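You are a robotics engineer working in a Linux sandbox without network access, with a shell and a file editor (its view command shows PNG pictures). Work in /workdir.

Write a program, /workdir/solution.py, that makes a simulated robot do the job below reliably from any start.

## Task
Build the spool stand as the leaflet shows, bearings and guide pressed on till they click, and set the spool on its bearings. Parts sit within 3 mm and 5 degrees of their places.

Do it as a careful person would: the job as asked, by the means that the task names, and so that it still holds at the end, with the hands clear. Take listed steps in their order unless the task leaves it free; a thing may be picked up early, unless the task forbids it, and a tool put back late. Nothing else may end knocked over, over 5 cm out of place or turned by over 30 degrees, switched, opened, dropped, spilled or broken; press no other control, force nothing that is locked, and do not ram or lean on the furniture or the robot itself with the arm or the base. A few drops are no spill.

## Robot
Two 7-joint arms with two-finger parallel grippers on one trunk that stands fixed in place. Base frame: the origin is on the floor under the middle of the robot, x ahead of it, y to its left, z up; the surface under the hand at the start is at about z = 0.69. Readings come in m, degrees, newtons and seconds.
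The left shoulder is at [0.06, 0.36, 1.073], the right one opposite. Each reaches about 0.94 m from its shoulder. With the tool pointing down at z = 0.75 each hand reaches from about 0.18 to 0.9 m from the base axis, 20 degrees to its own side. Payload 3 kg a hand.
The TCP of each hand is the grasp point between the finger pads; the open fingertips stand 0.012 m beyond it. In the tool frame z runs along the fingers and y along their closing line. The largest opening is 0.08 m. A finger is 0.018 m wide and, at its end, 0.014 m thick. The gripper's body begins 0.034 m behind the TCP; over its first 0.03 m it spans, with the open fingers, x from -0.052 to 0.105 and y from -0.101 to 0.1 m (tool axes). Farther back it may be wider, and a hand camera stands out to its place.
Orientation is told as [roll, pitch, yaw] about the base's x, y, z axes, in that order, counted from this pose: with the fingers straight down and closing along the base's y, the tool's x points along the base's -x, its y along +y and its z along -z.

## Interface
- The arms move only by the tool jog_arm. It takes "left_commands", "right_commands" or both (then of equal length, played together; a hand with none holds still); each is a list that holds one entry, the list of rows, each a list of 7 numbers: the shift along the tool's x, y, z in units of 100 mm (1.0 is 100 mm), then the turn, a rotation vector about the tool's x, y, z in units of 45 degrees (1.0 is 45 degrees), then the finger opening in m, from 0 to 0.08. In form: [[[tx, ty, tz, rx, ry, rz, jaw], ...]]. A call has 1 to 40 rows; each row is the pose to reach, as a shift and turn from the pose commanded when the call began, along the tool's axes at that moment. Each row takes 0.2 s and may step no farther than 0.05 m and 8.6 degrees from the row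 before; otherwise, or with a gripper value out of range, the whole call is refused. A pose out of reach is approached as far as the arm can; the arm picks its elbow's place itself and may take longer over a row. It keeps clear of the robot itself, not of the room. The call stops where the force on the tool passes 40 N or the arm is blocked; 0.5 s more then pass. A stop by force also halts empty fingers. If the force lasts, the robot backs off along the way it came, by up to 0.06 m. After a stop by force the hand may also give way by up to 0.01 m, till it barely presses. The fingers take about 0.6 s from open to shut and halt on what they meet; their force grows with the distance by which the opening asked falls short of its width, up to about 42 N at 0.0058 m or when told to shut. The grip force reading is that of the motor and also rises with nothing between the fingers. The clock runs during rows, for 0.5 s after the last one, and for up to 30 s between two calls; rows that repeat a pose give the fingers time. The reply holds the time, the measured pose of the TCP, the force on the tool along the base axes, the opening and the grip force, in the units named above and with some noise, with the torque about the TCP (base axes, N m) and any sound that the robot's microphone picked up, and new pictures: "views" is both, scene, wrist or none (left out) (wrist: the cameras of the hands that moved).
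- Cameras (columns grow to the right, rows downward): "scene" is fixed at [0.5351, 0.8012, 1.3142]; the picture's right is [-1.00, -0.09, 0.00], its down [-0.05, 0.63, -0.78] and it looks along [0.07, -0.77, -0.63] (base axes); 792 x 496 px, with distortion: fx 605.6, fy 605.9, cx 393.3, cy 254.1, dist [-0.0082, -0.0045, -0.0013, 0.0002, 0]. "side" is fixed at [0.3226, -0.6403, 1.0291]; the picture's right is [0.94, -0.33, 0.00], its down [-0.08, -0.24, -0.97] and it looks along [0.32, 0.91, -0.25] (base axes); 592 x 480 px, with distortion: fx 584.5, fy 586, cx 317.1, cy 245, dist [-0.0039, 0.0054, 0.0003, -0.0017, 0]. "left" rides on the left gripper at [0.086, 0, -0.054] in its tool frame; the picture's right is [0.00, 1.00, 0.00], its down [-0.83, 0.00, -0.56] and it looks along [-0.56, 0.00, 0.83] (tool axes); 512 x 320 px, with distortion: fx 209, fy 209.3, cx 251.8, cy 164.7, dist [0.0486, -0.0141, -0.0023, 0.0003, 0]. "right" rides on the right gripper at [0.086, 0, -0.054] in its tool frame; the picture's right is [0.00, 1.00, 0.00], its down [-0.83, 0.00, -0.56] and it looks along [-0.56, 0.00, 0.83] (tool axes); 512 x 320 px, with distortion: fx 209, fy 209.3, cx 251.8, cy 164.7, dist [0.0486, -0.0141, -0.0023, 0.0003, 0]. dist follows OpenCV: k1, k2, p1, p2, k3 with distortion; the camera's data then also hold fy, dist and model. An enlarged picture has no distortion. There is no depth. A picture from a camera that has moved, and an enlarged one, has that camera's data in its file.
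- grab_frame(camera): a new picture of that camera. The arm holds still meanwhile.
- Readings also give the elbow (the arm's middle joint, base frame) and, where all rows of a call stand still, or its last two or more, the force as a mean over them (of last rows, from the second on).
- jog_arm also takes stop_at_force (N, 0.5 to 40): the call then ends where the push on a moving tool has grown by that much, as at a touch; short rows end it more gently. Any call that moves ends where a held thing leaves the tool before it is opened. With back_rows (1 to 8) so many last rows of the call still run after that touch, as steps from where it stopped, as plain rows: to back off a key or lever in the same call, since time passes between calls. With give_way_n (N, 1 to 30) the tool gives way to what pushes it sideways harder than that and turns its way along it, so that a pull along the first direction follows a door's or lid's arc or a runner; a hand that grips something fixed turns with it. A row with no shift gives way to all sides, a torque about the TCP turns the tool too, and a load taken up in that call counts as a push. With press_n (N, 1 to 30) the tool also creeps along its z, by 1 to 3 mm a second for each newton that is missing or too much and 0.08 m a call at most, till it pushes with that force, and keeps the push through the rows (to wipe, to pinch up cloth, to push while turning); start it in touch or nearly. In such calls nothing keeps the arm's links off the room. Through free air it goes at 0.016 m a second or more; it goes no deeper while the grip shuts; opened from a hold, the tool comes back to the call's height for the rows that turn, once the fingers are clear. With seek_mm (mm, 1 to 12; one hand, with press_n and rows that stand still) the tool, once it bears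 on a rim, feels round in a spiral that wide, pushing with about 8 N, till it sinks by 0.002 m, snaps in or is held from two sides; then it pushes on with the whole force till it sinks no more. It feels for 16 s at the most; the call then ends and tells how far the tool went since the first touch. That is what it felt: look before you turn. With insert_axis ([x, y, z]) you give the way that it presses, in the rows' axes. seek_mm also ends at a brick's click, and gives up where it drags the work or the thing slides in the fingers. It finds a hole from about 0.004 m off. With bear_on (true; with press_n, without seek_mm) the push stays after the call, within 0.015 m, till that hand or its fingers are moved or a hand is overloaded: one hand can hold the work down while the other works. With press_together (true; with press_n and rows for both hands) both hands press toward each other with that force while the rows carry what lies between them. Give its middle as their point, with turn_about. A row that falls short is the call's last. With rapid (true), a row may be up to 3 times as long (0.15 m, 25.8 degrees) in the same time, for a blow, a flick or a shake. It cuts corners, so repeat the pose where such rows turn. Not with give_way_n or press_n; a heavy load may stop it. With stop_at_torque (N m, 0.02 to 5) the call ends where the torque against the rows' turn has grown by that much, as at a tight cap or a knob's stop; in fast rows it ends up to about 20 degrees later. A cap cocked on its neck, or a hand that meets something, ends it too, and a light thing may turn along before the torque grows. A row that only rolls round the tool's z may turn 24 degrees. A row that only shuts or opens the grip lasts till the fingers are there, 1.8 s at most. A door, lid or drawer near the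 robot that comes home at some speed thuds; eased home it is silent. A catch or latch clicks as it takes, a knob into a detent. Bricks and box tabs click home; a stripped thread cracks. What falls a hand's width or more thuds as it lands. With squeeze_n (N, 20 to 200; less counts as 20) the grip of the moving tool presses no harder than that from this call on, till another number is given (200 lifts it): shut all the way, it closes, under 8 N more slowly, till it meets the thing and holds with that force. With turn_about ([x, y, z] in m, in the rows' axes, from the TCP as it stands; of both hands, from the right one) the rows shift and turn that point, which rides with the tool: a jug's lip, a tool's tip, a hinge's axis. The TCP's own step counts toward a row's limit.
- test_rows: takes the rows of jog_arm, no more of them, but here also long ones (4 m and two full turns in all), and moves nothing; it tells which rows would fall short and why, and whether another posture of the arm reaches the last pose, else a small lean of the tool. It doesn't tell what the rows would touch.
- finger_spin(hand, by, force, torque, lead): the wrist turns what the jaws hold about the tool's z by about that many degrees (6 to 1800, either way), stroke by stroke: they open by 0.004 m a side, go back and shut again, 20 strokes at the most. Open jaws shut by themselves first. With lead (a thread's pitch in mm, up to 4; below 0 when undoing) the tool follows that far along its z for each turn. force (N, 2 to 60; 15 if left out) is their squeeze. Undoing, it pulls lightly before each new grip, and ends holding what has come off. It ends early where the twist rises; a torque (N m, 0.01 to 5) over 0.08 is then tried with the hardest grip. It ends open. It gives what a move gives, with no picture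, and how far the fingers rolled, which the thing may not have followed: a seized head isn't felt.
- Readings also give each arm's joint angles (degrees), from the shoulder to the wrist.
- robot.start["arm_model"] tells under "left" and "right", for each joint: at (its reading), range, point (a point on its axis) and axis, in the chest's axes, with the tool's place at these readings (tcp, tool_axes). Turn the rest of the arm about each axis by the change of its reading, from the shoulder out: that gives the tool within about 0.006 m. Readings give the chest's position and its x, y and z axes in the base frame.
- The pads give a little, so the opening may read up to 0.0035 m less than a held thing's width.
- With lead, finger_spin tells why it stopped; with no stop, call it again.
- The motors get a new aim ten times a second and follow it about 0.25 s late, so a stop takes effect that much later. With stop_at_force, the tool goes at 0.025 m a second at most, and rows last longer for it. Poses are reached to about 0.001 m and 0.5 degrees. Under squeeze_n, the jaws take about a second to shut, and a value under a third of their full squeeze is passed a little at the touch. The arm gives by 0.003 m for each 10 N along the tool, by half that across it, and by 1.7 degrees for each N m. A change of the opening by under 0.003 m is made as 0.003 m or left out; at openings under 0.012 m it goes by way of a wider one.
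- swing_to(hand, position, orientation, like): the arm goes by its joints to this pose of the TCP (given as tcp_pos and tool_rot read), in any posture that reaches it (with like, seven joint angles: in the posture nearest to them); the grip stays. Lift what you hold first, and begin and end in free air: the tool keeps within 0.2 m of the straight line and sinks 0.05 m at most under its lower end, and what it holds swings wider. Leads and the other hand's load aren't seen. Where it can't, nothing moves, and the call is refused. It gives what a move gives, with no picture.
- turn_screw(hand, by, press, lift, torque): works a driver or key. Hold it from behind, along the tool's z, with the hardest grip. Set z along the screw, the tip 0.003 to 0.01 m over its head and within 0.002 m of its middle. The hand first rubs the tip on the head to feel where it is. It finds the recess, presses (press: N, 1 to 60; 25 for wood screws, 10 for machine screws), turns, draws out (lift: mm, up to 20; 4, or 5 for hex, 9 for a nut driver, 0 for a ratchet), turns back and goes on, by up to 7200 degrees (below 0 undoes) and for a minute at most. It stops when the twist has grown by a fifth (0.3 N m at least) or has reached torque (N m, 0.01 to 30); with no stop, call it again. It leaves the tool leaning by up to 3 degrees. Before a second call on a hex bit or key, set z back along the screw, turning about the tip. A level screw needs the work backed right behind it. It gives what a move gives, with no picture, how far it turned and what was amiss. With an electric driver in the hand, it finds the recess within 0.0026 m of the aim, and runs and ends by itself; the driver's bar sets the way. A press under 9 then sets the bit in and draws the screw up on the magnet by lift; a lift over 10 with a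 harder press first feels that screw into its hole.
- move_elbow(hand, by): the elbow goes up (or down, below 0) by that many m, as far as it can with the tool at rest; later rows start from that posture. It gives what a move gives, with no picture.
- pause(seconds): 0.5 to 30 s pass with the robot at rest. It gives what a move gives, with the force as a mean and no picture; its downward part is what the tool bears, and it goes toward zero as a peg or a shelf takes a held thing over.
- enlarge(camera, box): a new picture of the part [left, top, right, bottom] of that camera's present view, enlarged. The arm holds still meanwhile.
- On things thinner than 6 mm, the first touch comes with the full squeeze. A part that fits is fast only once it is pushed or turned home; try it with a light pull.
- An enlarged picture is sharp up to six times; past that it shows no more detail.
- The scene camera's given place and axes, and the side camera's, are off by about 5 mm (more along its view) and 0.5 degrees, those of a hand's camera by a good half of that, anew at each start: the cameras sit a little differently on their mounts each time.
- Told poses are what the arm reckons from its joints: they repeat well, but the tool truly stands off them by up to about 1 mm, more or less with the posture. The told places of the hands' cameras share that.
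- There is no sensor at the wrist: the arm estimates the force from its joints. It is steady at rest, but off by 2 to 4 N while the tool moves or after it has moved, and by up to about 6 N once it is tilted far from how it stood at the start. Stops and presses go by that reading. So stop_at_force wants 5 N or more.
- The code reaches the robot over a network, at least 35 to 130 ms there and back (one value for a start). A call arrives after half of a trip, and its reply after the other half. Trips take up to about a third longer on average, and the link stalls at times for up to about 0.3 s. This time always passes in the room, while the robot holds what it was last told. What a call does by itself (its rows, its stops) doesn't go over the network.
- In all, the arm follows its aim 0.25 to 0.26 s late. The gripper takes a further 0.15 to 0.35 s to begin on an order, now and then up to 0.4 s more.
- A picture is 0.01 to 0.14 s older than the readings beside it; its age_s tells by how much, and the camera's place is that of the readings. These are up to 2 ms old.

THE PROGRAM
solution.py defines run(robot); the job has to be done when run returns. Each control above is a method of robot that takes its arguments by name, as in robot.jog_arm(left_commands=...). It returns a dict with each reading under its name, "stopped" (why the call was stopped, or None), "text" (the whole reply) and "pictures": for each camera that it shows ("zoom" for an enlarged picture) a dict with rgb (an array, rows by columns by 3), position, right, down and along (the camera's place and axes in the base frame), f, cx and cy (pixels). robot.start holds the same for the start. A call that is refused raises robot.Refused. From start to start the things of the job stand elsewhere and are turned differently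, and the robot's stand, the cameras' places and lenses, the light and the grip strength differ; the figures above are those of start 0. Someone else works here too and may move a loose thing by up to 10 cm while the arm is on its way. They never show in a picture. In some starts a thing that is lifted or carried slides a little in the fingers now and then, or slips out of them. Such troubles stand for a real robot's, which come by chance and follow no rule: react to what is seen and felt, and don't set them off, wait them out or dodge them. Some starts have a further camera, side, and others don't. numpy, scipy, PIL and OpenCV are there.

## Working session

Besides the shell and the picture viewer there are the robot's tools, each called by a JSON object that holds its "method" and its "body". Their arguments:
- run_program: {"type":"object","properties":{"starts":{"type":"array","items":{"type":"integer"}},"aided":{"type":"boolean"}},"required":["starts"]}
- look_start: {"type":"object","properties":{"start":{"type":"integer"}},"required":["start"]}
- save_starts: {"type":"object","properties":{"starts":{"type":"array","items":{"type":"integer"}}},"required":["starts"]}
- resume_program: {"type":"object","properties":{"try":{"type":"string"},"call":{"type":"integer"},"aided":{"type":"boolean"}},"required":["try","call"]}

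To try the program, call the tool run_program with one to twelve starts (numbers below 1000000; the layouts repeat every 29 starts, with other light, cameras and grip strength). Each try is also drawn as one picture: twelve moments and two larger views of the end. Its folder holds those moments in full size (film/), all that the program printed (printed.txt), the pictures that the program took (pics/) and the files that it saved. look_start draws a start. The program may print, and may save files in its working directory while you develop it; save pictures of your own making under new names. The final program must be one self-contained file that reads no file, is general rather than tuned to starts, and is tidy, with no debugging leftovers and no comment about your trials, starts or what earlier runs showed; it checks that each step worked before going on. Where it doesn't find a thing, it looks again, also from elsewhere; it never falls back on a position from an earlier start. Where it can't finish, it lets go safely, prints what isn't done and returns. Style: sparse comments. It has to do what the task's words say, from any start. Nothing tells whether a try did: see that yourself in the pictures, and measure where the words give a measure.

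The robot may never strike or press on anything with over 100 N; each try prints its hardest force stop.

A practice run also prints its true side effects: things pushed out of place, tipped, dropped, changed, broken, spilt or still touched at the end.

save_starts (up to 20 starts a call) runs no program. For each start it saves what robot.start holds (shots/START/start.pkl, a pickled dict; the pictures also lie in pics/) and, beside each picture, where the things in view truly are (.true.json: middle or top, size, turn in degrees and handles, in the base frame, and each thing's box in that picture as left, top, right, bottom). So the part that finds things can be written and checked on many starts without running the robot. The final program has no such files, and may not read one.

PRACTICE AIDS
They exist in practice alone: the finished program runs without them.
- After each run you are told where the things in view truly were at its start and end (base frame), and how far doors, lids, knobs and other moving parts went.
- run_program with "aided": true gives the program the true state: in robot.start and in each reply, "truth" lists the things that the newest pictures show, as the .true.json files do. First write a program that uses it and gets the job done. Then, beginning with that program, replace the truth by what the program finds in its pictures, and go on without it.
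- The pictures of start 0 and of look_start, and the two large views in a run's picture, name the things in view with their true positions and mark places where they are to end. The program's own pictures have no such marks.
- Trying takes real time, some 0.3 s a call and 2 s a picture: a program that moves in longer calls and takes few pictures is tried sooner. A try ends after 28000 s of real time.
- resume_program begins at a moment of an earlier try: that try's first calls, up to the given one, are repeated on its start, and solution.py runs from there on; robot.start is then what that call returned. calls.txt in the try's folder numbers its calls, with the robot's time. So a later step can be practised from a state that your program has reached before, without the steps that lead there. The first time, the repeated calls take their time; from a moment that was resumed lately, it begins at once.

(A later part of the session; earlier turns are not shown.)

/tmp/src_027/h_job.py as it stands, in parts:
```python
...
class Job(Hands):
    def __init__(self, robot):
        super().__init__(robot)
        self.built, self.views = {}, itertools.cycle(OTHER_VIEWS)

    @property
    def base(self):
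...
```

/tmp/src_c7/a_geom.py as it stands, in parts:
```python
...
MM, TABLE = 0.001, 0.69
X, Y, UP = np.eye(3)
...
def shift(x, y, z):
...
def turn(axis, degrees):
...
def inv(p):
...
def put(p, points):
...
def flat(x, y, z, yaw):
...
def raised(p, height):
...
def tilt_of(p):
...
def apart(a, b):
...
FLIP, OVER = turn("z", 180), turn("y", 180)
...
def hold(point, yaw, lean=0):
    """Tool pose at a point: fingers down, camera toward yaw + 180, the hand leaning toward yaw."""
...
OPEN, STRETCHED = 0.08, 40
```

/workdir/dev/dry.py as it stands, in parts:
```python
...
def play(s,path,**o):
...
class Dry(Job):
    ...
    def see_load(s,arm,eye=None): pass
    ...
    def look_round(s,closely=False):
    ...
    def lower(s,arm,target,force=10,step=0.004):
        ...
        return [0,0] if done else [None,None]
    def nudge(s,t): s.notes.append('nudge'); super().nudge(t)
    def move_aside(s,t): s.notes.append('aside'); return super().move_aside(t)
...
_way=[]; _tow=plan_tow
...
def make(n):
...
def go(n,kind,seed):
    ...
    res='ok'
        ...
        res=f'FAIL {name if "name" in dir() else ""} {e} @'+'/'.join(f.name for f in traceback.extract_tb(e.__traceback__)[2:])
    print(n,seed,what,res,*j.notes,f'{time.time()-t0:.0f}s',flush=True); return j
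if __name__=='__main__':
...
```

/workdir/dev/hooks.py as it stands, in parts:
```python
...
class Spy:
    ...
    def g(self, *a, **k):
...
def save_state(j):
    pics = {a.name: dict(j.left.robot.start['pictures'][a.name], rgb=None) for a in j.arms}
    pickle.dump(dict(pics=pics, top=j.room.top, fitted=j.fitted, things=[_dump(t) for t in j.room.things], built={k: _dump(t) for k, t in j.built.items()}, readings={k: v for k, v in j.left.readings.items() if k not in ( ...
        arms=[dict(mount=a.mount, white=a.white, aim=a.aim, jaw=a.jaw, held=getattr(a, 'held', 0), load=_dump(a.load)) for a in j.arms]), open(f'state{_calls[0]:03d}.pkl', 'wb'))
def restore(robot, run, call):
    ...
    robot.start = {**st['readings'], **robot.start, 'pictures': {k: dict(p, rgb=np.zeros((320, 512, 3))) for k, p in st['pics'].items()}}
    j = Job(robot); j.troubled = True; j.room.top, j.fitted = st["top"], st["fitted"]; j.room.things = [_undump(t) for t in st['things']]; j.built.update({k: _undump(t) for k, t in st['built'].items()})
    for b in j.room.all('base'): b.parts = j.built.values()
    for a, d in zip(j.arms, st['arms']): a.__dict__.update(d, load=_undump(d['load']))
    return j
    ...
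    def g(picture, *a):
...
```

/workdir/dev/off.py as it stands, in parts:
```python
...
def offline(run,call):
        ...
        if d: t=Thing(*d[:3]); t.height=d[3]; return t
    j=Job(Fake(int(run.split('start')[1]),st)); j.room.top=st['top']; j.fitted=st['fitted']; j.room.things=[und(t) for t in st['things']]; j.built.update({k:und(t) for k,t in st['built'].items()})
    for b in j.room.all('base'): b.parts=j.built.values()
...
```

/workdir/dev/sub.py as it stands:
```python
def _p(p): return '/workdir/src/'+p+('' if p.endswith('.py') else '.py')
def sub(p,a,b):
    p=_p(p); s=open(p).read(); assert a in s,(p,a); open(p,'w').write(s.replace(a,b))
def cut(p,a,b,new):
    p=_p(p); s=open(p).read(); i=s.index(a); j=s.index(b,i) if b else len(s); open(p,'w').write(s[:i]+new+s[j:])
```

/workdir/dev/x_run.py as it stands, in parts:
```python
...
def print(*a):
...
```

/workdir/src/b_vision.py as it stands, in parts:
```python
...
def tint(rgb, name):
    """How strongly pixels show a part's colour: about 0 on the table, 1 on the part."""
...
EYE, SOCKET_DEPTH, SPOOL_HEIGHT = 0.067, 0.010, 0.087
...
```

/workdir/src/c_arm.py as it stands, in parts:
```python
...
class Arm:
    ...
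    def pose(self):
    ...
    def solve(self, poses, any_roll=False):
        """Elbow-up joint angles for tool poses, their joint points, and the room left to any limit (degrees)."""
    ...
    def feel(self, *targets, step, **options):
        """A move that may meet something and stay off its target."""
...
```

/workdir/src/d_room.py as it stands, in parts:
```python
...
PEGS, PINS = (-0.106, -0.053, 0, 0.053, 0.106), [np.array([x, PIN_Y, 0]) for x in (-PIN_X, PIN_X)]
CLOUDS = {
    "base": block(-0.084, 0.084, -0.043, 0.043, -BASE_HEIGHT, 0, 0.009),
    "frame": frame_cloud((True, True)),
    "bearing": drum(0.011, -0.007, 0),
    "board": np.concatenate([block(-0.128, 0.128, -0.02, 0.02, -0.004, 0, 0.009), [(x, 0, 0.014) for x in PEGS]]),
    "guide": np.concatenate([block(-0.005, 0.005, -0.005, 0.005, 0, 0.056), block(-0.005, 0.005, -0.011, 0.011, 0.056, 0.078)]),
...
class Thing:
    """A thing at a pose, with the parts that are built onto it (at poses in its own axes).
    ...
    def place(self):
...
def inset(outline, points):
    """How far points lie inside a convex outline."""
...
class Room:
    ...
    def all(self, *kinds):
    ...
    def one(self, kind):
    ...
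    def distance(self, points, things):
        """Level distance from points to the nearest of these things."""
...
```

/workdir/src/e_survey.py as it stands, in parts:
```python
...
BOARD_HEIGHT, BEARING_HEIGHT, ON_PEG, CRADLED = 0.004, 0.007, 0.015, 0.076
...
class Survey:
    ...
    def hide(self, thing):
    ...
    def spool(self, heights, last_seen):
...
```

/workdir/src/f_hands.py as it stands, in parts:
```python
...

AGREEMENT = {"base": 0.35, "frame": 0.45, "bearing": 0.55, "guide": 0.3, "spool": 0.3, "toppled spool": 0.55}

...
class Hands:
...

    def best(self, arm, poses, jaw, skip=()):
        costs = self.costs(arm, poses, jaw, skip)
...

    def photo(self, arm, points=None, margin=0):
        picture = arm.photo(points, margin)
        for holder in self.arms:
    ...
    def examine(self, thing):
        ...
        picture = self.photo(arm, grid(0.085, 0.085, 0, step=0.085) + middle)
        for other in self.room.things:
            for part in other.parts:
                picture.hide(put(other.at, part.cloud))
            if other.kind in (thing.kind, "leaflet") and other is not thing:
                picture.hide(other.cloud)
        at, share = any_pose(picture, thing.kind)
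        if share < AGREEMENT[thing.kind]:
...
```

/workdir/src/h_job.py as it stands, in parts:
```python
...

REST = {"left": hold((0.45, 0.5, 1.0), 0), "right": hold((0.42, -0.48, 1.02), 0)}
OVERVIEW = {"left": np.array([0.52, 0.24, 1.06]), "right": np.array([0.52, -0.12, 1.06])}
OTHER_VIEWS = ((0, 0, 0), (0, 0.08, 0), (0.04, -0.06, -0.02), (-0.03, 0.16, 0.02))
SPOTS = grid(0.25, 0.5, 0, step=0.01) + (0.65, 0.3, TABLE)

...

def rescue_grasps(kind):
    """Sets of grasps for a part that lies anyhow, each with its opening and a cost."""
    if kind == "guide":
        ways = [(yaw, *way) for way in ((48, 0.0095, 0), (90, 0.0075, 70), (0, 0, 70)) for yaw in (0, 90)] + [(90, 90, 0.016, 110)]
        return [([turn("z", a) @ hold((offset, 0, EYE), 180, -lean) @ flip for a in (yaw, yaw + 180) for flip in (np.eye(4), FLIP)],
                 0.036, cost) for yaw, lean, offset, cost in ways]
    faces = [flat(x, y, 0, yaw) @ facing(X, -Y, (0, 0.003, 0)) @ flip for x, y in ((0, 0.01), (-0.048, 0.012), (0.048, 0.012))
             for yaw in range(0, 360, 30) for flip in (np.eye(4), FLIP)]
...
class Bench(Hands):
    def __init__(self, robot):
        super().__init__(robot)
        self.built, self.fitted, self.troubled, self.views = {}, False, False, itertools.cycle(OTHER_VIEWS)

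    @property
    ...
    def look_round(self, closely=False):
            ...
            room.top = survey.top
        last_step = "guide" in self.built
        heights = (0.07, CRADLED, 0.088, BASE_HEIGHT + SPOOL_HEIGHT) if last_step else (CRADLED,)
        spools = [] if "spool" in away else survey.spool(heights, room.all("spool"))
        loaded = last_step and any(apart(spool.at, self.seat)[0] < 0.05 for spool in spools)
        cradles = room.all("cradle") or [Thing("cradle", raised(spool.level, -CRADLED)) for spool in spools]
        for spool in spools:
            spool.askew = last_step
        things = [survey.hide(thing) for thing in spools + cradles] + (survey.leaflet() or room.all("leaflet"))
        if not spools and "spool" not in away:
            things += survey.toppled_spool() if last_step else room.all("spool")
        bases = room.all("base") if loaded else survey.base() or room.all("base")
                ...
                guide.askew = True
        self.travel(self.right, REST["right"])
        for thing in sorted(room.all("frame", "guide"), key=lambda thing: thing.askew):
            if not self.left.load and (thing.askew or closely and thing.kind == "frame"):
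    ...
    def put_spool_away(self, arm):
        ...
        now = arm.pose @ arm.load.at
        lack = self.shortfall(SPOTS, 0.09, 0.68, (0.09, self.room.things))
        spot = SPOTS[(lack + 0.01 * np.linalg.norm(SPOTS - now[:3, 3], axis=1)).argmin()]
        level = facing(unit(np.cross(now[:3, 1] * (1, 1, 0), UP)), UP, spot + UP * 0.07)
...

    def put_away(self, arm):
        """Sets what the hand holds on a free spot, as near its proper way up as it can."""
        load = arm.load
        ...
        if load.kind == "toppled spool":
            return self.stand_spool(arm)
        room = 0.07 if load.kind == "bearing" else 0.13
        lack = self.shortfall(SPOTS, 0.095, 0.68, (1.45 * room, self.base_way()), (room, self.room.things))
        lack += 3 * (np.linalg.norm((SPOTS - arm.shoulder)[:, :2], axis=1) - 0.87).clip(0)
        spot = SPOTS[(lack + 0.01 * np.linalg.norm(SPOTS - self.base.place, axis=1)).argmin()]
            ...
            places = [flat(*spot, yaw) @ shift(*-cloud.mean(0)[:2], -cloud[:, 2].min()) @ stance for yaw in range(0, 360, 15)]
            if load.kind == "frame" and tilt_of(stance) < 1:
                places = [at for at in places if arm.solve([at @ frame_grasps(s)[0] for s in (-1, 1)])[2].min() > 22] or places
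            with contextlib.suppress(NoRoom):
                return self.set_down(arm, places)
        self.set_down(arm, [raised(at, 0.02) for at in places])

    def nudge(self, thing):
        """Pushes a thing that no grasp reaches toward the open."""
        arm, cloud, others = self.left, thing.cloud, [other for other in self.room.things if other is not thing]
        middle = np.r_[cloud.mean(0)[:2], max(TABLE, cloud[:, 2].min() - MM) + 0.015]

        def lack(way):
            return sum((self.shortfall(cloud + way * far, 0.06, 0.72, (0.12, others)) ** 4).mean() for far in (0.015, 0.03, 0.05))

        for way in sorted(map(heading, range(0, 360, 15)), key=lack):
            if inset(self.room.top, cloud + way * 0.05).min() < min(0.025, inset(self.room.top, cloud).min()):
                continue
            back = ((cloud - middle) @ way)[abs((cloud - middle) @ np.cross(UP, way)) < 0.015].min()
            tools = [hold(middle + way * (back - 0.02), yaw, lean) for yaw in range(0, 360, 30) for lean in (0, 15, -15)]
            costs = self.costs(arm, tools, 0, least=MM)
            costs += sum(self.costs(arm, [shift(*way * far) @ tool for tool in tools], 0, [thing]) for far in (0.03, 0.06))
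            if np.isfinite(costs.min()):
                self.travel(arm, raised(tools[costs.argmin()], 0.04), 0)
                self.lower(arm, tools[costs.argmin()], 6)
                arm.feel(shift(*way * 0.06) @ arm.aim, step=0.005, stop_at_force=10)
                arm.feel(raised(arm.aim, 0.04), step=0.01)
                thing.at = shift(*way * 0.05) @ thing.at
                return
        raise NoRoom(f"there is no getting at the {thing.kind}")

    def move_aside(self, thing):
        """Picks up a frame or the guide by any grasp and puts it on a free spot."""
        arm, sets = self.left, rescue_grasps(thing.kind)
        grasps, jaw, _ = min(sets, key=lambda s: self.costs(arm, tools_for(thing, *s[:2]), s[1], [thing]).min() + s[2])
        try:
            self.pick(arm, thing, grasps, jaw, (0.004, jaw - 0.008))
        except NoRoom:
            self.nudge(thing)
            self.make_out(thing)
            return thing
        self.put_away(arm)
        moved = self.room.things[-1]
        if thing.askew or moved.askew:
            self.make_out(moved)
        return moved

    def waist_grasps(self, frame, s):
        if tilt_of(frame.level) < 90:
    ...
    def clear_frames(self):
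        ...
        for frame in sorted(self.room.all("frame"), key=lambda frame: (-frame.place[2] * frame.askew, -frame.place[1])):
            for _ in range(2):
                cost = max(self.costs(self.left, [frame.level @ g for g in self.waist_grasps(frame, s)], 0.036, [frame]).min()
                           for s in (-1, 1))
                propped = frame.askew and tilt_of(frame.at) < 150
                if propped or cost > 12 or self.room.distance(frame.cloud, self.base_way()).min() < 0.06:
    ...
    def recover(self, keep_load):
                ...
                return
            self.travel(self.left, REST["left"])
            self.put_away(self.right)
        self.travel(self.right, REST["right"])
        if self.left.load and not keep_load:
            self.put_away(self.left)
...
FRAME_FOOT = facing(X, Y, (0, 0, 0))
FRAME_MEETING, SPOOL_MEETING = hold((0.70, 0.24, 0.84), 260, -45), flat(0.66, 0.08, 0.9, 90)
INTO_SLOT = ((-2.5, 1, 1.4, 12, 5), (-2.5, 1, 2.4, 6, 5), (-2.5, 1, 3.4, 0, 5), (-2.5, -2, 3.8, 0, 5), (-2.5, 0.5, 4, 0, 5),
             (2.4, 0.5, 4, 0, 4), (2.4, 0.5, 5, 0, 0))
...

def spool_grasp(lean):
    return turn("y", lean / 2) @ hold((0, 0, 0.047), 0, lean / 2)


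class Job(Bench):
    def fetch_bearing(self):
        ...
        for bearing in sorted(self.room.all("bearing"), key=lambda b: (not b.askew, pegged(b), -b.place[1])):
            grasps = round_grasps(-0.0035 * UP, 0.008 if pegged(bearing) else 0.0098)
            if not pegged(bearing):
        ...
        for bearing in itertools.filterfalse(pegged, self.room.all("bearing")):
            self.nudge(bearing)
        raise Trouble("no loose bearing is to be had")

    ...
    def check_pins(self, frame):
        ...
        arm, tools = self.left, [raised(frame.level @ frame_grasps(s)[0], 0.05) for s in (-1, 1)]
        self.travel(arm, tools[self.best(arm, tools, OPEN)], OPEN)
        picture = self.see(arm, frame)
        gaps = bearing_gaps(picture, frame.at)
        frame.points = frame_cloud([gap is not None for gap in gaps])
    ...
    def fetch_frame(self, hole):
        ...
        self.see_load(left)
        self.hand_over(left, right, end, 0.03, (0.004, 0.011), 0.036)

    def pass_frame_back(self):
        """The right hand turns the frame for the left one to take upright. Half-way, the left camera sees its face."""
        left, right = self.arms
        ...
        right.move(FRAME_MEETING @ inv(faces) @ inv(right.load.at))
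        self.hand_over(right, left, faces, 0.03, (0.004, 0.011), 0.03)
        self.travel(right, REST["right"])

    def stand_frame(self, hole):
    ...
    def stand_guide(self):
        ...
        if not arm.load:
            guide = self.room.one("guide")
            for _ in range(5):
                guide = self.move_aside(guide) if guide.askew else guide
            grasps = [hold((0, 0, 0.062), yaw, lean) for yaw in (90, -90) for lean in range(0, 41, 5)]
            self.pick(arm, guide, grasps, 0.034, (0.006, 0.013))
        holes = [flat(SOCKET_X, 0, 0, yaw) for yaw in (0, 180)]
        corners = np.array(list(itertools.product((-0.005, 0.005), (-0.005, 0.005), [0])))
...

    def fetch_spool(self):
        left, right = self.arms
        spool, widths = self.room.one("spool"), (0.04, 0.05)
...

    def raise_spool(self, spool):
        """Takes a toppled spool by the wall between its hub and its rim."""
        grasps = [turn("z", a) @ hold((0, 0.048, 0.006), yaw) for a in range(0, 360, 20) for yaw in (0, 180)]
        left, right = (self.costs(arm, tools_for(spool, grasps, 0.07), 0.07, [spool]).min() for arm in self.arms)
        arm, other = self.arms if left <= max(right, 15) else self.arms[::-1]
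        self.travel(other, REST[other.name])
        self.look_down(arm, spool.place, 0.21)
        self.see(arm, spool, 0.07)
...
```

```bash
cd /workdir/dev; cat > e1.py <<'E'
from sub import *
sub('h_job','''REST = {"left": hold((0.45, 0.5, 1.0), 0), "right": hold((0.42, -0.48, 1.02), 0)}
''','')
sub('f_hands','''AGREEMENT = {''','''REST = {"left": hold((0.45, 0.5, 1.0), 0), "right": hold((0.42, -0.48, 1.02), 0)}
AGREEMENT = {''')
sub('f_hands','''    def photo(self, arm, points=None, margin=0):
''','''    def make_way(self, arm):
        """Sends the other hand to its resting place."""
        other = self.left if arm is self.right else self.right
        if apart(other.aim, REST[other.name])[0] > 0.02:
            self.travel(other, REST[other.name])

    def photo(self, arm, points=None, margin=0):
''')
sub('f_hands','''        self.travel(arm, tools[self.best(arm, tools, OPEN)], OPEN)

    def examine''','''        self.make_way(arm)
        self.travel(arm, tools[self.best(arm, tools, OPEN)], OPEN)

    def examine''')
sub('f_hands','''        for other in self.room.things:
            for part in other.parts:
                picture.hide(put(other.at, part.cloud))
            if other.kind in (thing.kind, "leaflet") and other is not thing:
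                picture.hide(other.cloud)
''','''        for base in self.room.all("base"):
            for part in base.parts:
                picture.hide(put(base.at, part.cloud))
        picture.hidden[cv2.dilate(tint(picture.rgb, "teal"), None, iterations=4) > 0.5] *= thing.kind != "guide"
        for other in self.room.all(thing.kind, "leaflet"):
            if other is not thing:
                picture.hide(other.cloud)
''')
sub('f_hands','''        for _ in range(2):
            k = self.best(arm, tools_for(thing, grasps, jaw), jaw, [thing])
''','''        self.make_way(arm)
        for _ in range(2):
            k = self.best(arm, tools_for(thing, grasps, jaw), jaw, [thing])
''')
sub('f_hands','''    def best(self, arm''','''    def grasp_cost(self, arm, thing, grasps, jaw):
        return self.costs(arm, tools_for(thing, grasps, jaw), jaw, [thing]).min()

    def best(self, arm''')
cut('h_job','''    if kind == "guide":
        ways''','''    faces = [''','''    if kind == "bearing":
        return [(bearing_grasps(pegged=False), 0.04, 0)]
    if kind == "guide":
        ways = [((0.0095, 0, EYE), 48, 0), ((0.0075, 0, EYE), 90, 70), ((0, 0, EYE), 0, 70),
                ((0.0075, 0, 0.038), 90, 80), ((0.0105, 0, 0.012), 120, 80)]
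        ways = [(yaw, *way) for yaw in (0, 90) for way in ways] + [(90, (0.016, 0, EYE), 90, 110)]
        return [([turn("z", a) @ hold(point, 180, -lean) @ flip for a in (yaw, yaw + 180) for flip in (np.eye(4), FLIP)],
                 0.036 if point[2] == EYE else 0.026, cost) for yaw, point, lean, cost in ways]
''')
sub('h_job','''def rescue_grasps(kind):''','''def bearing_grasps(pegged):
    grasps = round_grasps(-0.0035 * UP, 0.008 if pegged else 0.0098)
    return grasps if pegged else grasps + [grasp @ shift(x, 0, 0) for x in (-0.0035, 0.0035) for grasp in grasps[:72]]


def rescue_grasps(kind):''')
sub('h_job','''        self.built, self.fitted, self.troubled, self.views = {}, False, False, itertools.cycle(OTHER_VIEWS)
''','''        self.built, self.views = {}, itertools.cycle(OTHER_VIEWS)
        self.fitted = self.troubled = self.spool_taken = False
''')
sub('h_job','''        last_step = "guide" in self.built
''','')
sub('h_job','BASE_HEIGHT + SPOOL_HEIGHT) if last_step else','BASE_HEIGHT + SPOOL_HEIGHT) if self.spool_taken else')
sub('h_job','loaded = last_step and','loaded = "guide" in self.built and')
sub('h_job','spool.askew = last_step','spool.askew = self.spool_taken')
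sub('h_job','toppled_spool() if last_step else','toppled_spool() if self.spool_taken else')
sub('h_job','''        self.travel(self.right, REST["right"])
        for thing in sorted(room.all("frame", "guide")''','''        self.make_way(self.left)
        for thing in sorted(room.all("frame", "guide")''')
sub('h_job','''(0.09, self.room.things))
        spot = SPOTS[(lack''','''(0.2, self.room.things))
        spot = SPOTS[(lack''')
cut('h_job','''    def nudge(self, thing):''','''    def waist_grasps''','''    def nudge(self, thing):
        """Pushes a thing that no grasp reaches toward the open."""
        room, cloud, others = self.room, thing.cloud, [other for other in self.room.things if other is not thing]
        middle = np.r_[cloud.mean(0)[:2], max(TABLE, cloud[:, 2].min() - MM) + 0.015]

        def lack(way):
            return sum((self.shortfall(cloud + way * far, 0.06, 0.72, (0.12, others)) ** 4).mean() for far in (0.015, 0.03, 0.05))

        edge = min(0.025, inset(room.top, cloud).min())
        ways = [way for way in map(heading, range(0, 360, 15)) if inset(room.top, cloud + way * 0.05).min() >= edge]
        for way, arm in itertools.product(sorted(ways, key=lack), self.arms):
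            back = ((cloud - middle) @ way)[abs((cloud - middle) @ np.cross(UP, way)) < 0.015].min()
            tools = [hold(middle + way * (back - 0.02), yaw, lean) for yaw in range(0, 360, 30) for lean in (0, 15, -15)]
            costs = self.costs(arm, tools, 0, least=MM)
            costs += sum(self.costs(arm, [shift(*way * far) @ tool for tool in tools], 0, [thing]) for far in (0.03, 0.06))
            if np.isfinite(costs.min()):
                self.make_way(arm)
                self.travel(arm, raised(tools[costs.argmin()], 0.04), 0)
                self.lower(arm, tools[costs.argmin()], 6)
                arm.feel(shift(*way * 0.06) @ arm.aim, step=0.005, stop_at_force=10)
                arm.feel(raised(arm.aim, 0.04), step=0.01)
                thing.at = shift(*way * 0.05) @ thing.at
                return
        raise NoRoom(f"there is no getting at the {thing.kind}")

    def move_aside(self, thing):
        """Puts a part on a free spot, by any grasp of either hand. Else it clears the spool away or pushes the part."""
        ways = [(self.grasp_cost(arm, thing, grasps, jaw) + cost + 200 * (arm is self.right), arm, grasps, jaw)
                for arm in self.arms for grasps, jaw, cost in rescue_grasps(thing.kind)]
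        cost, arm, grasps, jaw = min(ways, key=lambda way: way[0])
        unsure = thing.askew or np.isinf(cost)
        if np.isfinite(cost):
            self.pick(arm, thing, grasps, jaw, (0.004, jaw - 0.008))
            self.put_away(arm)
            thing = self.room.things[-1]
        elif self.room.distance(thing.cloud, self.room.all("spool")).min() < 0.11:
            self.fetch_spool()
            self.put_away(self.left)
        else:
            self.nudge(thing)
        self.make_way(self.left)
        if thing.kind != "bearing" and (unsure or thing.askew):
            self.make_out(thing)
        return thing

    def fetch_spool(self):
        """Ends with the spool in the left hand."""
        left, right = self.arms
        spool, widths, self.spool_taken = self.room.one("spool"), (0.04, 0.05), True
        grasps = [spool_grasp(lean) @ flip for lean in range(-50, 51, 5) for flip in (np.eye(4), FLIP)]
        grasps += [flip @ turn("y", roll) @ spool_grasp(30) for roll in (30, 40, 50) for flip in (np.eye(4), FLIP)]
        if self.grasp_cost(left, spool, grasps, OPEN) < max(self.grasp_cost(right, spool, grasps, OPEN), 60):
            return self.pick(left, spool, grasps, OPEN, widths)
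        self.pick(right, spool, grasps, OPEN, widths)
        self.travel(right, SPOOL_MEETING @ turn("y", -50) @ spool_grasp(0))
        self.see_load(right)
        at = right.pose @ right.load.at
        wanted = pose(SPOOL_MEETING[:3, :3], at[:3, 3]) @ turn("y", 50) @ spool_grasp(0) @ FLIP
        self.hand_over(right, left, inv(at) @ wanted, OPEN, widths, OPEN)
        self.make_way(left)

''')
cut('h_job','''    def fetch_spool(self):
        left, right''','''    def raise_spool''','')
cut('h_job','''        left, right = (self.costs(arm, tools_for(spool''','''        self.look_down(arm, spool.place''','''        arm = min(self.arms, key=lambda arm: max(15, self.grasp_cost(arm, spool, grasps, 0.07)))
''')
sub('h_job','''        self.stand_spool(arm)
        self.travel(self.right, REST["right"])
''','''        self.stand_spool(arm)
        self.make_way(self.left)
''')
sub('h_job','''FRAME_MEETING, SPOOL_MEETING = hold((0.70, 0.24, 0.84), 260, -45), flat(0.66, 0.08, 0.9, 90)
''','')
sub('h_job','''SPOTS = grid''','''FRAME_MEETING, SPOOL_MEETING = hold((0.70, 0.24, 0.84), 260, -45), flat(0.66, 0.08, 0.9, 90)
SPOTS = grid''')
sub('h_job','''def spool_grasp(lean):
    return turn("y", lean / 2) @ hold((0, 0, 0.047), 0, lean / 2)


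''','')
sub('h_job','''def bearing_grasps(pegged):''','''def spool_grasp(lean):
    return turn("y", lean / 2) @ hold((0, 0, 0.047), 0, lean / 2)


def bearing_grasps(pegged):''')
cut('h_job','''            grasps = round_grasps(-0.0035 * UP, 0.008 if pegged(bearing)''','''            except NoRoom:''','''            try:
                return self.pick(self.left, bearing, bearing_grasps(pegged(bearing)), 0.04, (0.017, 0.024))
''')
sub('h_job','''            self.nudge(bearing)
''','''            self.move_aside(bearing)
''')
sub('h_job','''                cost = max(self.costs(self.left, [frame.level @ g for g in self.waist_grasps(frame, s)], 0.036, [frame]).min()
                           for s in (-1, 1))
''','''                cost = max(self.grasp_cost(self.left, frame, self.waist_grasps(frame, s), 0.036) for s in (-1, 1))
''')
sub('h_job','''            self.travel(self.left, REST["left"])
            self.put_away(self.right)
        self.travel(self.right, REST["right"])
''','''            self.make_way(self.right)
            self.put_away(self.right)
        self.make_way(self.left)
''')
sub('h_job','''(0.004, 0.011), 0.03)
        self.travel(right, REST["right"])
''','''(0.004, 0.011), 0.03)
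        self.make_way(left)
''')
cut('h_job','''            guide = self.room.one("guide")
''','''            self.pick(arm, guide, grasps, 0.034''','''            guide = self.room.one("guide")
            grasps = [hold((0, 0, 0.062), yaw, lean) for yaw in (90, -90) for lean in range(0, 41, 5)]
            for _ in range(6):
                if guide.askew or np.isinf(self.grasp_cost(arm, guide, grasps, 0.034)):
                    guide = self.move_aside(guide)
''')
E
python3 e1.py; grep -n "REST\[" ../src/*.py; sed -i 's/fitted=j.fitted,/fitted=j.fitted, taken=j.spool_taken,/; s/j = Job(robot); j.troubled = True;/j = Job(robot); j.troubled = True; j.spool_taken = st.get("taken", "guide" in st["built"]);/' hooks.py; sed -i "s/j.fitted=st\['fitted'\];/j.fitted=st['fitted']; j.spool_taken=st.get('taken','guide' in st['built']);/" off.py; sed -n '/def recover/,/^# ---/p' ../src/h_job.py
```

```text
../src/f_hands.py:138:        if apart(other.aim, REST[other.name])[0] > 0.02:
../src/f_hands.py:139:            self.travel(other, REST[other.name])
../src/h_job.py:678:                self.travel(arm, REST[arm.name])
    def recover(self, keep_load):
        self.troubled = True
        for arm in self.arms:
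            self.back_off(arm)
        if self.right.load:
            if self.right.load.kind == "frame":
                return
            self.make_way(self.right)
            self.put_away(self.right)
        self.make_way(self.left)
        if self.left.load and not keep_load:
            self.put_away(self.left)
        self.look_round(closely=not self.left.load)


# ---------------------------------------------------------------- the job
```

```bash
cd /workdir/dev; cat > e1.py <<'E'
from sub import *
cut('h_job','''    def move_aside(self, thing):''','''    def fetch_spool(self):''','''    def move_aside(self, thing):
        """Puts a part on a free spot, by any grasp of either hand. Else it pushes the part, or clears the spool away."""
        ways = [(self.grasp_cost(arm, thing, grasps, jaw) + cost + 200 * (arm is self.right), arm, grasps, jaw)
                for arm in self.arms for grasps, jaw, cost in rescue_grasps(thing.kind)]
        _, arm, grasps, jaw = min(ways, key=lambda way: way[0])
        try:
            self.pick(arm, thing, grasps, jaw, (0.004, jaw - 0.008))
        except NoRoom:
            moved = thing
            if not self.nudge(thing):
                if self.room.distance(thing.cloud, self.room.all("spool")).min() > 0.12:
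                    raise NoRoom(f"there is no getting at the {thing.kind}") from None
                self.fetch_spool()
                self.put_away(self.left)
        else:
            self.put_away(arm)
            moved = self.room.things[-1]
        self.make_way(self.left)
        if thing.kind != "bearing" and (moved is thing or thing.askew or moved.askew):
            self.make_out(moved)
        return moved

''')
sub('h_job','''                thing.at = shift(*way * 0.05) @ thing.at
                return
        raise NoRoom(f"there is no getting at the {thing.kind}")
''','''                thing.at = shift(*way * 0.05) @ thing.at
                return True
        return False
''')
sub('h_job','''        """Pushes a thing that no grasp reaches toward the open."""''','''        """Pushes a thing that no grasp reaches toward the open. Tells whether it found a way."""''')
sub('h_job','''        for way, arm in itertools.product(sorted(ways, key=lack), self.arms):''','''        for way, arm in itertools.product(sorted((way for way in ways if lack(way) < lack(0 * way)), key=lack), self.arms):''')
sub('h_job','''        self.built, self.views = {}, itertools.cycle(OTHER_VIEWS)
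''','''        self.built, self.passed, self.views = {}, None, itertools.cycle(OTHER_VIEWS)
''')
sub('h_job','''            if self.right.load.kind == "frame":
                return
''','''            if self.right.load is self.passed:
                return
''')
sub('h_job','''(0.004, 0.011), 0.036)

''','''(0.004, 0.011), 0.036)
        self.passed = right.load

''')
E
python3 e1.py; sed -i "s/def nudge(s,t): s.notes.append('nudge'); super().nudge(t)/def nudge(s,t): r=super().nudge(t); s.notes.append('nudge' if r else 'nonudge'); return r/" dry.py; sed -i "s/    for a, d in zip(j.arms, st\['arms'\]): a.__dict__.update(d, load=_undump(d\['load'\]))/&\n    if j.right.load and j.right.load.kind == 'frame': j.passed = j.right.load/" hooks.py
cat > dry_g.py <<'E'
from dry import *
import copy as cp
class G(Dry):
    def make_out(s,t):
        Dry.make_out(s,t)
        if t.kind=='guide': t.askew=tilt_of(t.at)>6; t.height=t.height if t.askew else TABLE
    def fetch_spool(s): s.notes.append('SPOOL'); super().fetch_spool()
    def pick(s,arm,t,*a):
        super().pick(arm,t,*a); s.notes.append(arm.name[0]+t.kind[0])
    def move_aside(s,t): return Job.move_aside(s,t)
def built(n):
    f=f'/tmp/built{n}.pkl'
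    if not os.path.exists(f):
        j=make(n); import dry; dry._way.clear(); j.look_round(); j.build_side(1); j.build_side(-1); pickle.dump(([(t.kind,t.at) for t in j.room.things],{k:(t.kind,t.at) for k,t in j.built.items()}),open(f,'wb'))
    things,b=pickle.load(open(f,'rb')); j=make(n); j.__class__=G; j.room.things=[Thing(*t) for t in things if t[0]!='bearing']; j.built.update({k:Thing(*t) for k,t in b.items()}); j.base.parts=j.built.values()
    j.room.things+=[Thing('bearing',j.room.one('board').at@shift(x,0,ON_PEG)) for x in PEGS]
    for a in j.arms: a.play([REST[a.name]])
    return j
for seed in map(int,sys.argv[1].split(',')):
  for n in (map(int,sys.argv[2:]) if sys.argv[2:] else range(29)):
    j=built(n); rng=np.random.default_rng(seed*100+n); g=j.room.one('guide'); p0=g.place.copy(); t0=time.time()
    while True:
        c=p0+(j.base.place-p0)*rng.uniform(0,0.8)**2+rng.normal(size=3)*0.05+(0.02,0,0)
        edge=rng.random()<0.4
        at=flat(*c[:2],TABLE+0.005,rng.uniform(0,360))@turn('y',85 if edge else 90)@turn('z',90*edge)@shift(0,0,-0.04); at[2,3]=TABLE+0.005
        cl=put(at,CLOUDS['guide'])
        if inset(j.room.top,cl).min()>0 and j.room.distance(cl,j.room.all('base','cradle','board')).min()>0.004 and put(inv(j.room.one('leaflet').at),cl)[:,0].max()<0: break
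    g.at,g.askew=at,True; res='ok'
    try: j.plant_guide(); j.load_spool()
    except Trouble as e:
        import traceback
        res=f'FAIL {e} @'+'/'.join(f.name for f in traceback.extract_tb(e.__traceback__)[2:])
    print(n,seed,np.round(cl.mean(0)[:2]*1000).astype(int),'edge' if edge else 'flat',res,*j.notes,f'{time.time()-t0:.0f}s',flush=True)
E
export OMP_NUM_THREADS=1; (timeout 560 python3 dry_g.py 0 $(seq 0 14) > /tmp/a.txt 2>&1 &) ; timeout 560 python3 dry_g.py 0 $(seq 15 28) > /tmp/b.txt 2>&1; sleep 20; cat /tmp/a.txt /tmp/b.txt
```

```text
0 0 [606  -8] flat ok lg lg lg SPOOL ls 2s
<string>:512: UserWarning: Gimbal lock detected. Setting third angle to zero since it is not possible to uniquely determine all angles.
<string>:507: UserWarning: Gimbal lock detected. Setting third angle to zero since it is not possible to uniquely determine all angles.
1 0 [650  11] edge ok lg lg SPOOL ls 2s
2 0 [ 612 -185] flat ok lg lg SPOOL rs 2s
3 0 [ 629 -128] edge ok lg lg lg SPOOL rs 3s
4 0 [686 218] flat ok nudge nudge nudge lg lg SPOOL ls 9s
5 0 [744 -22] edge ok nonudge SPOOL ls nudge lg lg SPOOL ls 9s
6 0 [679 -56] edge ok lg lg lg SPOOL ls 2s
7 0 [658 -55] edge ok lg lg lg SPOOL ls 2s
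8 0 [696 -45] edge ok lg lg SPOOL ls 2s
9 0 [644  64] flat FAIL the left hand has no room there @stand_guide/pick/pick/best lg lg lg lg lg lg 4s
10 0 [644  30] flat ok lg lg lg SPOOL ls 2s
11 0 [743  10] edge ok lg lg lg SPOOL ls 2s
12 0 [760  64] flat ok lg lg lg SPOOL ls 2s
13 0 [ 692 -202] flat FAIL the right hand has no room there @stand_guide/move_aside/move_aside/put_away/set_down/best nonudge SPOOL rs rg 5s
14 0 [678  -8] flat ok lg lg lg SPOOL rs 3s
15 0 [ 733 -177] flat FAIL the right hand has no room there @stand_guide/move_aside/move_aside/put_away/set_down/best nonudge SPOOL rs rg 5s
16 0 [703 160] edge ok lg lg SPOOL ls 2s
17 0 [684   2] edge FAIL the left hand has no room there @stand_guide/pick/pick/best lg lg lg lg lg lg 4s
18 0 [680  73] edge ok lg lg lg SPOOL ls 2s
19 0 [760  14] edge FAIL the left hand has no room there @stand_guide/pick/pick/best nonudge SPOOL ls lg lg lg lg lg 8s
20 0 [619 -64] flat ok nonudge SPOOL ls lg lg lg SPOOL ls 7s
21 0 [537 150] edge ok lg lg lg SPOOL ls 2s
<string>:512: UserWarning: Gimbal lock detected. Setting third angle to zero since it is not possible to uniquely determine all angles.
<string>:507: UserWarning: Gimbal lock detected. Setting third angle to zero since it is not possible to uniquely determine all angles.
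22 0 [769 -25] flat ok lg lg lg SPOOL rs 2s
23 0 [618   6] flat ok nonudge SPOOL ls lg lg lg SPOOL ls 6s
24 0 [640 -74] flat ok nudge nonudge SPOOL ls nudge lg lg lg SPOOL ls 10s
25 0 [ 650 -166] edge ok nonudge SPOOL ls rg lg SPOOL ls 7s
26 0 [761  41] flat FAIL the left hand has no room there @stand_guide/pick/pick/best lg lg lg lg lg lg 4s
27 0 [746 -26] flat FAIL the left hand has no room there @stand_guide/pick/pick/best lg lg lg lg lg lg 4s
28 0 [666  54] edge ok lg lg SPOOL ls 2s
```

```bash
cd /workdir/dev; cat > e1.py <<'E'
from sub import *
sub('h_job','''[:, :2], axis=1) - 0.87).clip(0)''','''[:, :2], axis=1) - 0.69).clip(0)''')
cut('h_job','''            if load.kind == "frame" and tilt_of(stance) < 1:
''','''        self.set_down(arm, [raised(at, 0.02) for at in places])''','''            for choice in filter(None, ([at for at in places if self.handy(load.kind, at)], places)):
                with contextlib.suppress(NoRoom):
                    return self.set_down(arm, choice)
''')
sub('h_job','''    def put_away(self, arm):
''','''    def handy(self, kind, at):
        """Whether the left hand could stand a part up that lies so."""
        if kind == "frame" and tilt_of(at) < 1:
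            return self.left.solve([at @ frame_grasps(s)[0] for s in (-1, 1)])[2].min() > 22
        if kind == "guide" and tilt_of(at) > 45:
            grasps = [grasp for grasps, _, cost in rescue_grasps(kind) if cost == 0 for grasp in grasps]
            return self.costs(self.left, at @ np.array(grasps), 0.036).min() < 60
        return True

    def put_away(self, arm):
''')
E
python3 e1.py; sed -i 's/^from dry import \*/import warnings; warnings.filterwarnings("ignore")\nfrom dry import */; s/j.plant_guide(); j.load_spool()/j.plant_guide(); j.notes.append("|"); j.load_spool()/' dry_g.py; export OMP_NUM_THREADS=1; (timeout 560 python3 dry_g.py 0,1,2 $(seq 0 14) > /tmp/a.txt 2>&1 &) ; timeout 560 python3 dry_g.py 0,1,2 $(seq 15 28) > /tmp/b.txt 2>&1; sleep 20; cat /tmp/a.txt /tmp/b.txt | wc -l;  cat /tmp/a.txt /tmp/b.txt | grep -v -E "ok (lg ){2,3}\|" | sed 's/| SPOOL//'
```

```text
87
4 0 [686 218] flat ok nudge nudge nudge lg lg  ls 9s
5 0 [744 -22] edge ok nonudge SPOOL ls nudge lg lg  ls 9s
9 0 [644  64] flat FAIL the left hand has no room there @stand_guide/pick/pick/best lg lg lg lg lg lg 7s
13 0 [ 692 -202] flat ok nonudge SPOOL rs rg lg lg  ls 8s
0 1 [713 -51] edge ok nudge lg lg  ls 6s
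1 1 [686  80] flat ok rg lg  ls 2s
12 1 [ 692 -226] edge FAIL there is no getting at the guide @stand_guide/move_aside/move_aside nonudge SPOOL ls nudge nonudge 8s
13 1 [ 679 -208] flat ok nonudge SPOOL rs rg lg  ls 6s
0 2 [647 -43] flat ok rg lg lg lg  ls 5s
3 2 [ 685 -172] flat ok nonudge SPOOL rs rg lg lg lg  ls 9s
5 2 [810 219] flat FAIL there is no getting at the guide @stand_guide/move_aside/move_aside nonudge 3s
8 2 [608  66] flat FAIL the left hand has no room there @stand_guide/pick/pick/best lg lg lg lg lg lg 7s
12 2 [671  11] flat ok nudge lg lg lg  ls 5s
15 0 [ 733 -177] flat ok nonudge SPOOL rs rg lg lg  ls 7s
19 0 [760  14] edge FAIL the left hand has no room there @stand_guide/pick/pick/best nonudge SPOOL ls lg lg lg lg lg 11s
20 0 [619 -64] flat ok nonudge SPOOL ls lg lg lg  ls 8s
23 0 [618   6] flat ok nonudge SPOOL ls lg lg lg  ls 7s
24 0 [640 -74] flat FAIL the left hand has no room there @stand_guide/pick/pick/best nudge nonudge SPOOL ls nudge lg lg lg 12s
25 0 [ 650 -166] edge ok nonudge SPOOL ls rg lg  ls 7s
26 0 [761  41] flat FAIL the left hand has no room there @stand_guide/pick/pick/best lg lg lg lg lg lg 7s
27 0 [746 -26] flat FAIL the left hand has no room there @stand_guide/pick/pick/best lg lg lg lg lg lg 6s
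18 1 [724 102] flat FAIL the left hand has no room there @stand_guide/pick/pick/best nonudge SPOOL ls lg lg lg lg lg 7s
19 1 [793 132] flat FAIL the left hand has no room there @stand_guide/pick/pick/best lg lg lg lg lg lg 6s
21 1 [539   7] flat ok nudge nudge lg lg  ls 7s
22 1 [ 696 -214] edge ok rg lg  rs 2s
24 1 [680 -52] edge ok nonudge SPOOL ls lg lg  ls 4s
28 1 [724  88] flat FAIL there is no getting at the guide @stand_guide/move_aside/move_aside nonudge SPOOL ls nonudge 2s
16 2 [759 219] flat FAIL the left hand has no room there @stand_guide/pick/pick/best lg lg lg lg lg lg 7s
17 2 [ 684 -103] flat FAIL the left hand has no room there @stand_guide/pick/pick/best lg lg lg lg lg lg 7s
19 2 [756  24] flat FAIL the left hand has no room there @stand_guide/pick/pick/best lg lg lg lg lg lg 7s
21 2 [621 -74] edge ok nonudge SPOOL ls lg lg lg  ls 10s
22 2 [725 -91] flat FAIL the left hand has no room there @stand_guide/pick/pick/best nudge lg lg lg lg lg 6s
26 2 [ 740 -102] flat ok nonudge SPOOL rs rg lg  ls 6s
27 2 [ 733 -155] flat ok rg lg  rs 2s
```

```bash
cd /workdir; wc -l src/*; ls dev; ls runs | tail -5; cat dev/mk.sh
```

```text
  124 src/a_geom.py
  285 src/b_vision.py
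  184 src/c_arm.py
  117 src/d_room.py
  189 src/e_survey.py
  281 src/f_hands.py
   42 src/g_push.py
  698 src/h_job.py
    4 src/z_run.py
 1924 total
ba.pkl
brief.sh
cal1.py
cal2.py
col.py
dry.py
dry_g.py
e1.py
ev.sh
geo1.py
geo2.py
geo3.py
geo4.py
hooks.py
last.sh
leaflets.pkl
lib.py
lib0.py
mk.sh
mont.py
mounts.pkl
off.py
old_push.py
plot_rooms.py
res.sh
rooms.pkl
sub.py
sum.sh
t1.py
t_any.py
t_bear.py
t_bear2.py
t_edge.py
t_fp.py
t_g.py
t_gap.py
t_gap2.py
t_hit.py
t_near.py
t_pa.py
t_plan.py
t_plan2.py
t_refit.py
t_right.py
t_show.py
t_side.py
t_sil.py
t_slide.py
t_sp.py
t_speck.py
t_stand.py
t_survey.py
t_top.py
t_x.py
x_bear.py
x_drag.py
x_drop.py
x_elbow.py
x_force.py
x_frame.py
x_hit.py
x_ins.py
x_look.py
x_poke.py
x_rep.py
x_res.py
x_run.py
x_sil.py
x_survey.py
x_top.py
065_start95
065_start96
065_start97
065_start98
065_start99
#!/bin/bash
# usage: dev/mk.sh [extra files]  -> solution.py
cd /workdir; cat src/[a-y]_*.py "$@" > solution.py; python3 -c "import ast;ast.parse(open('/workdir/solution.py').read())"
```

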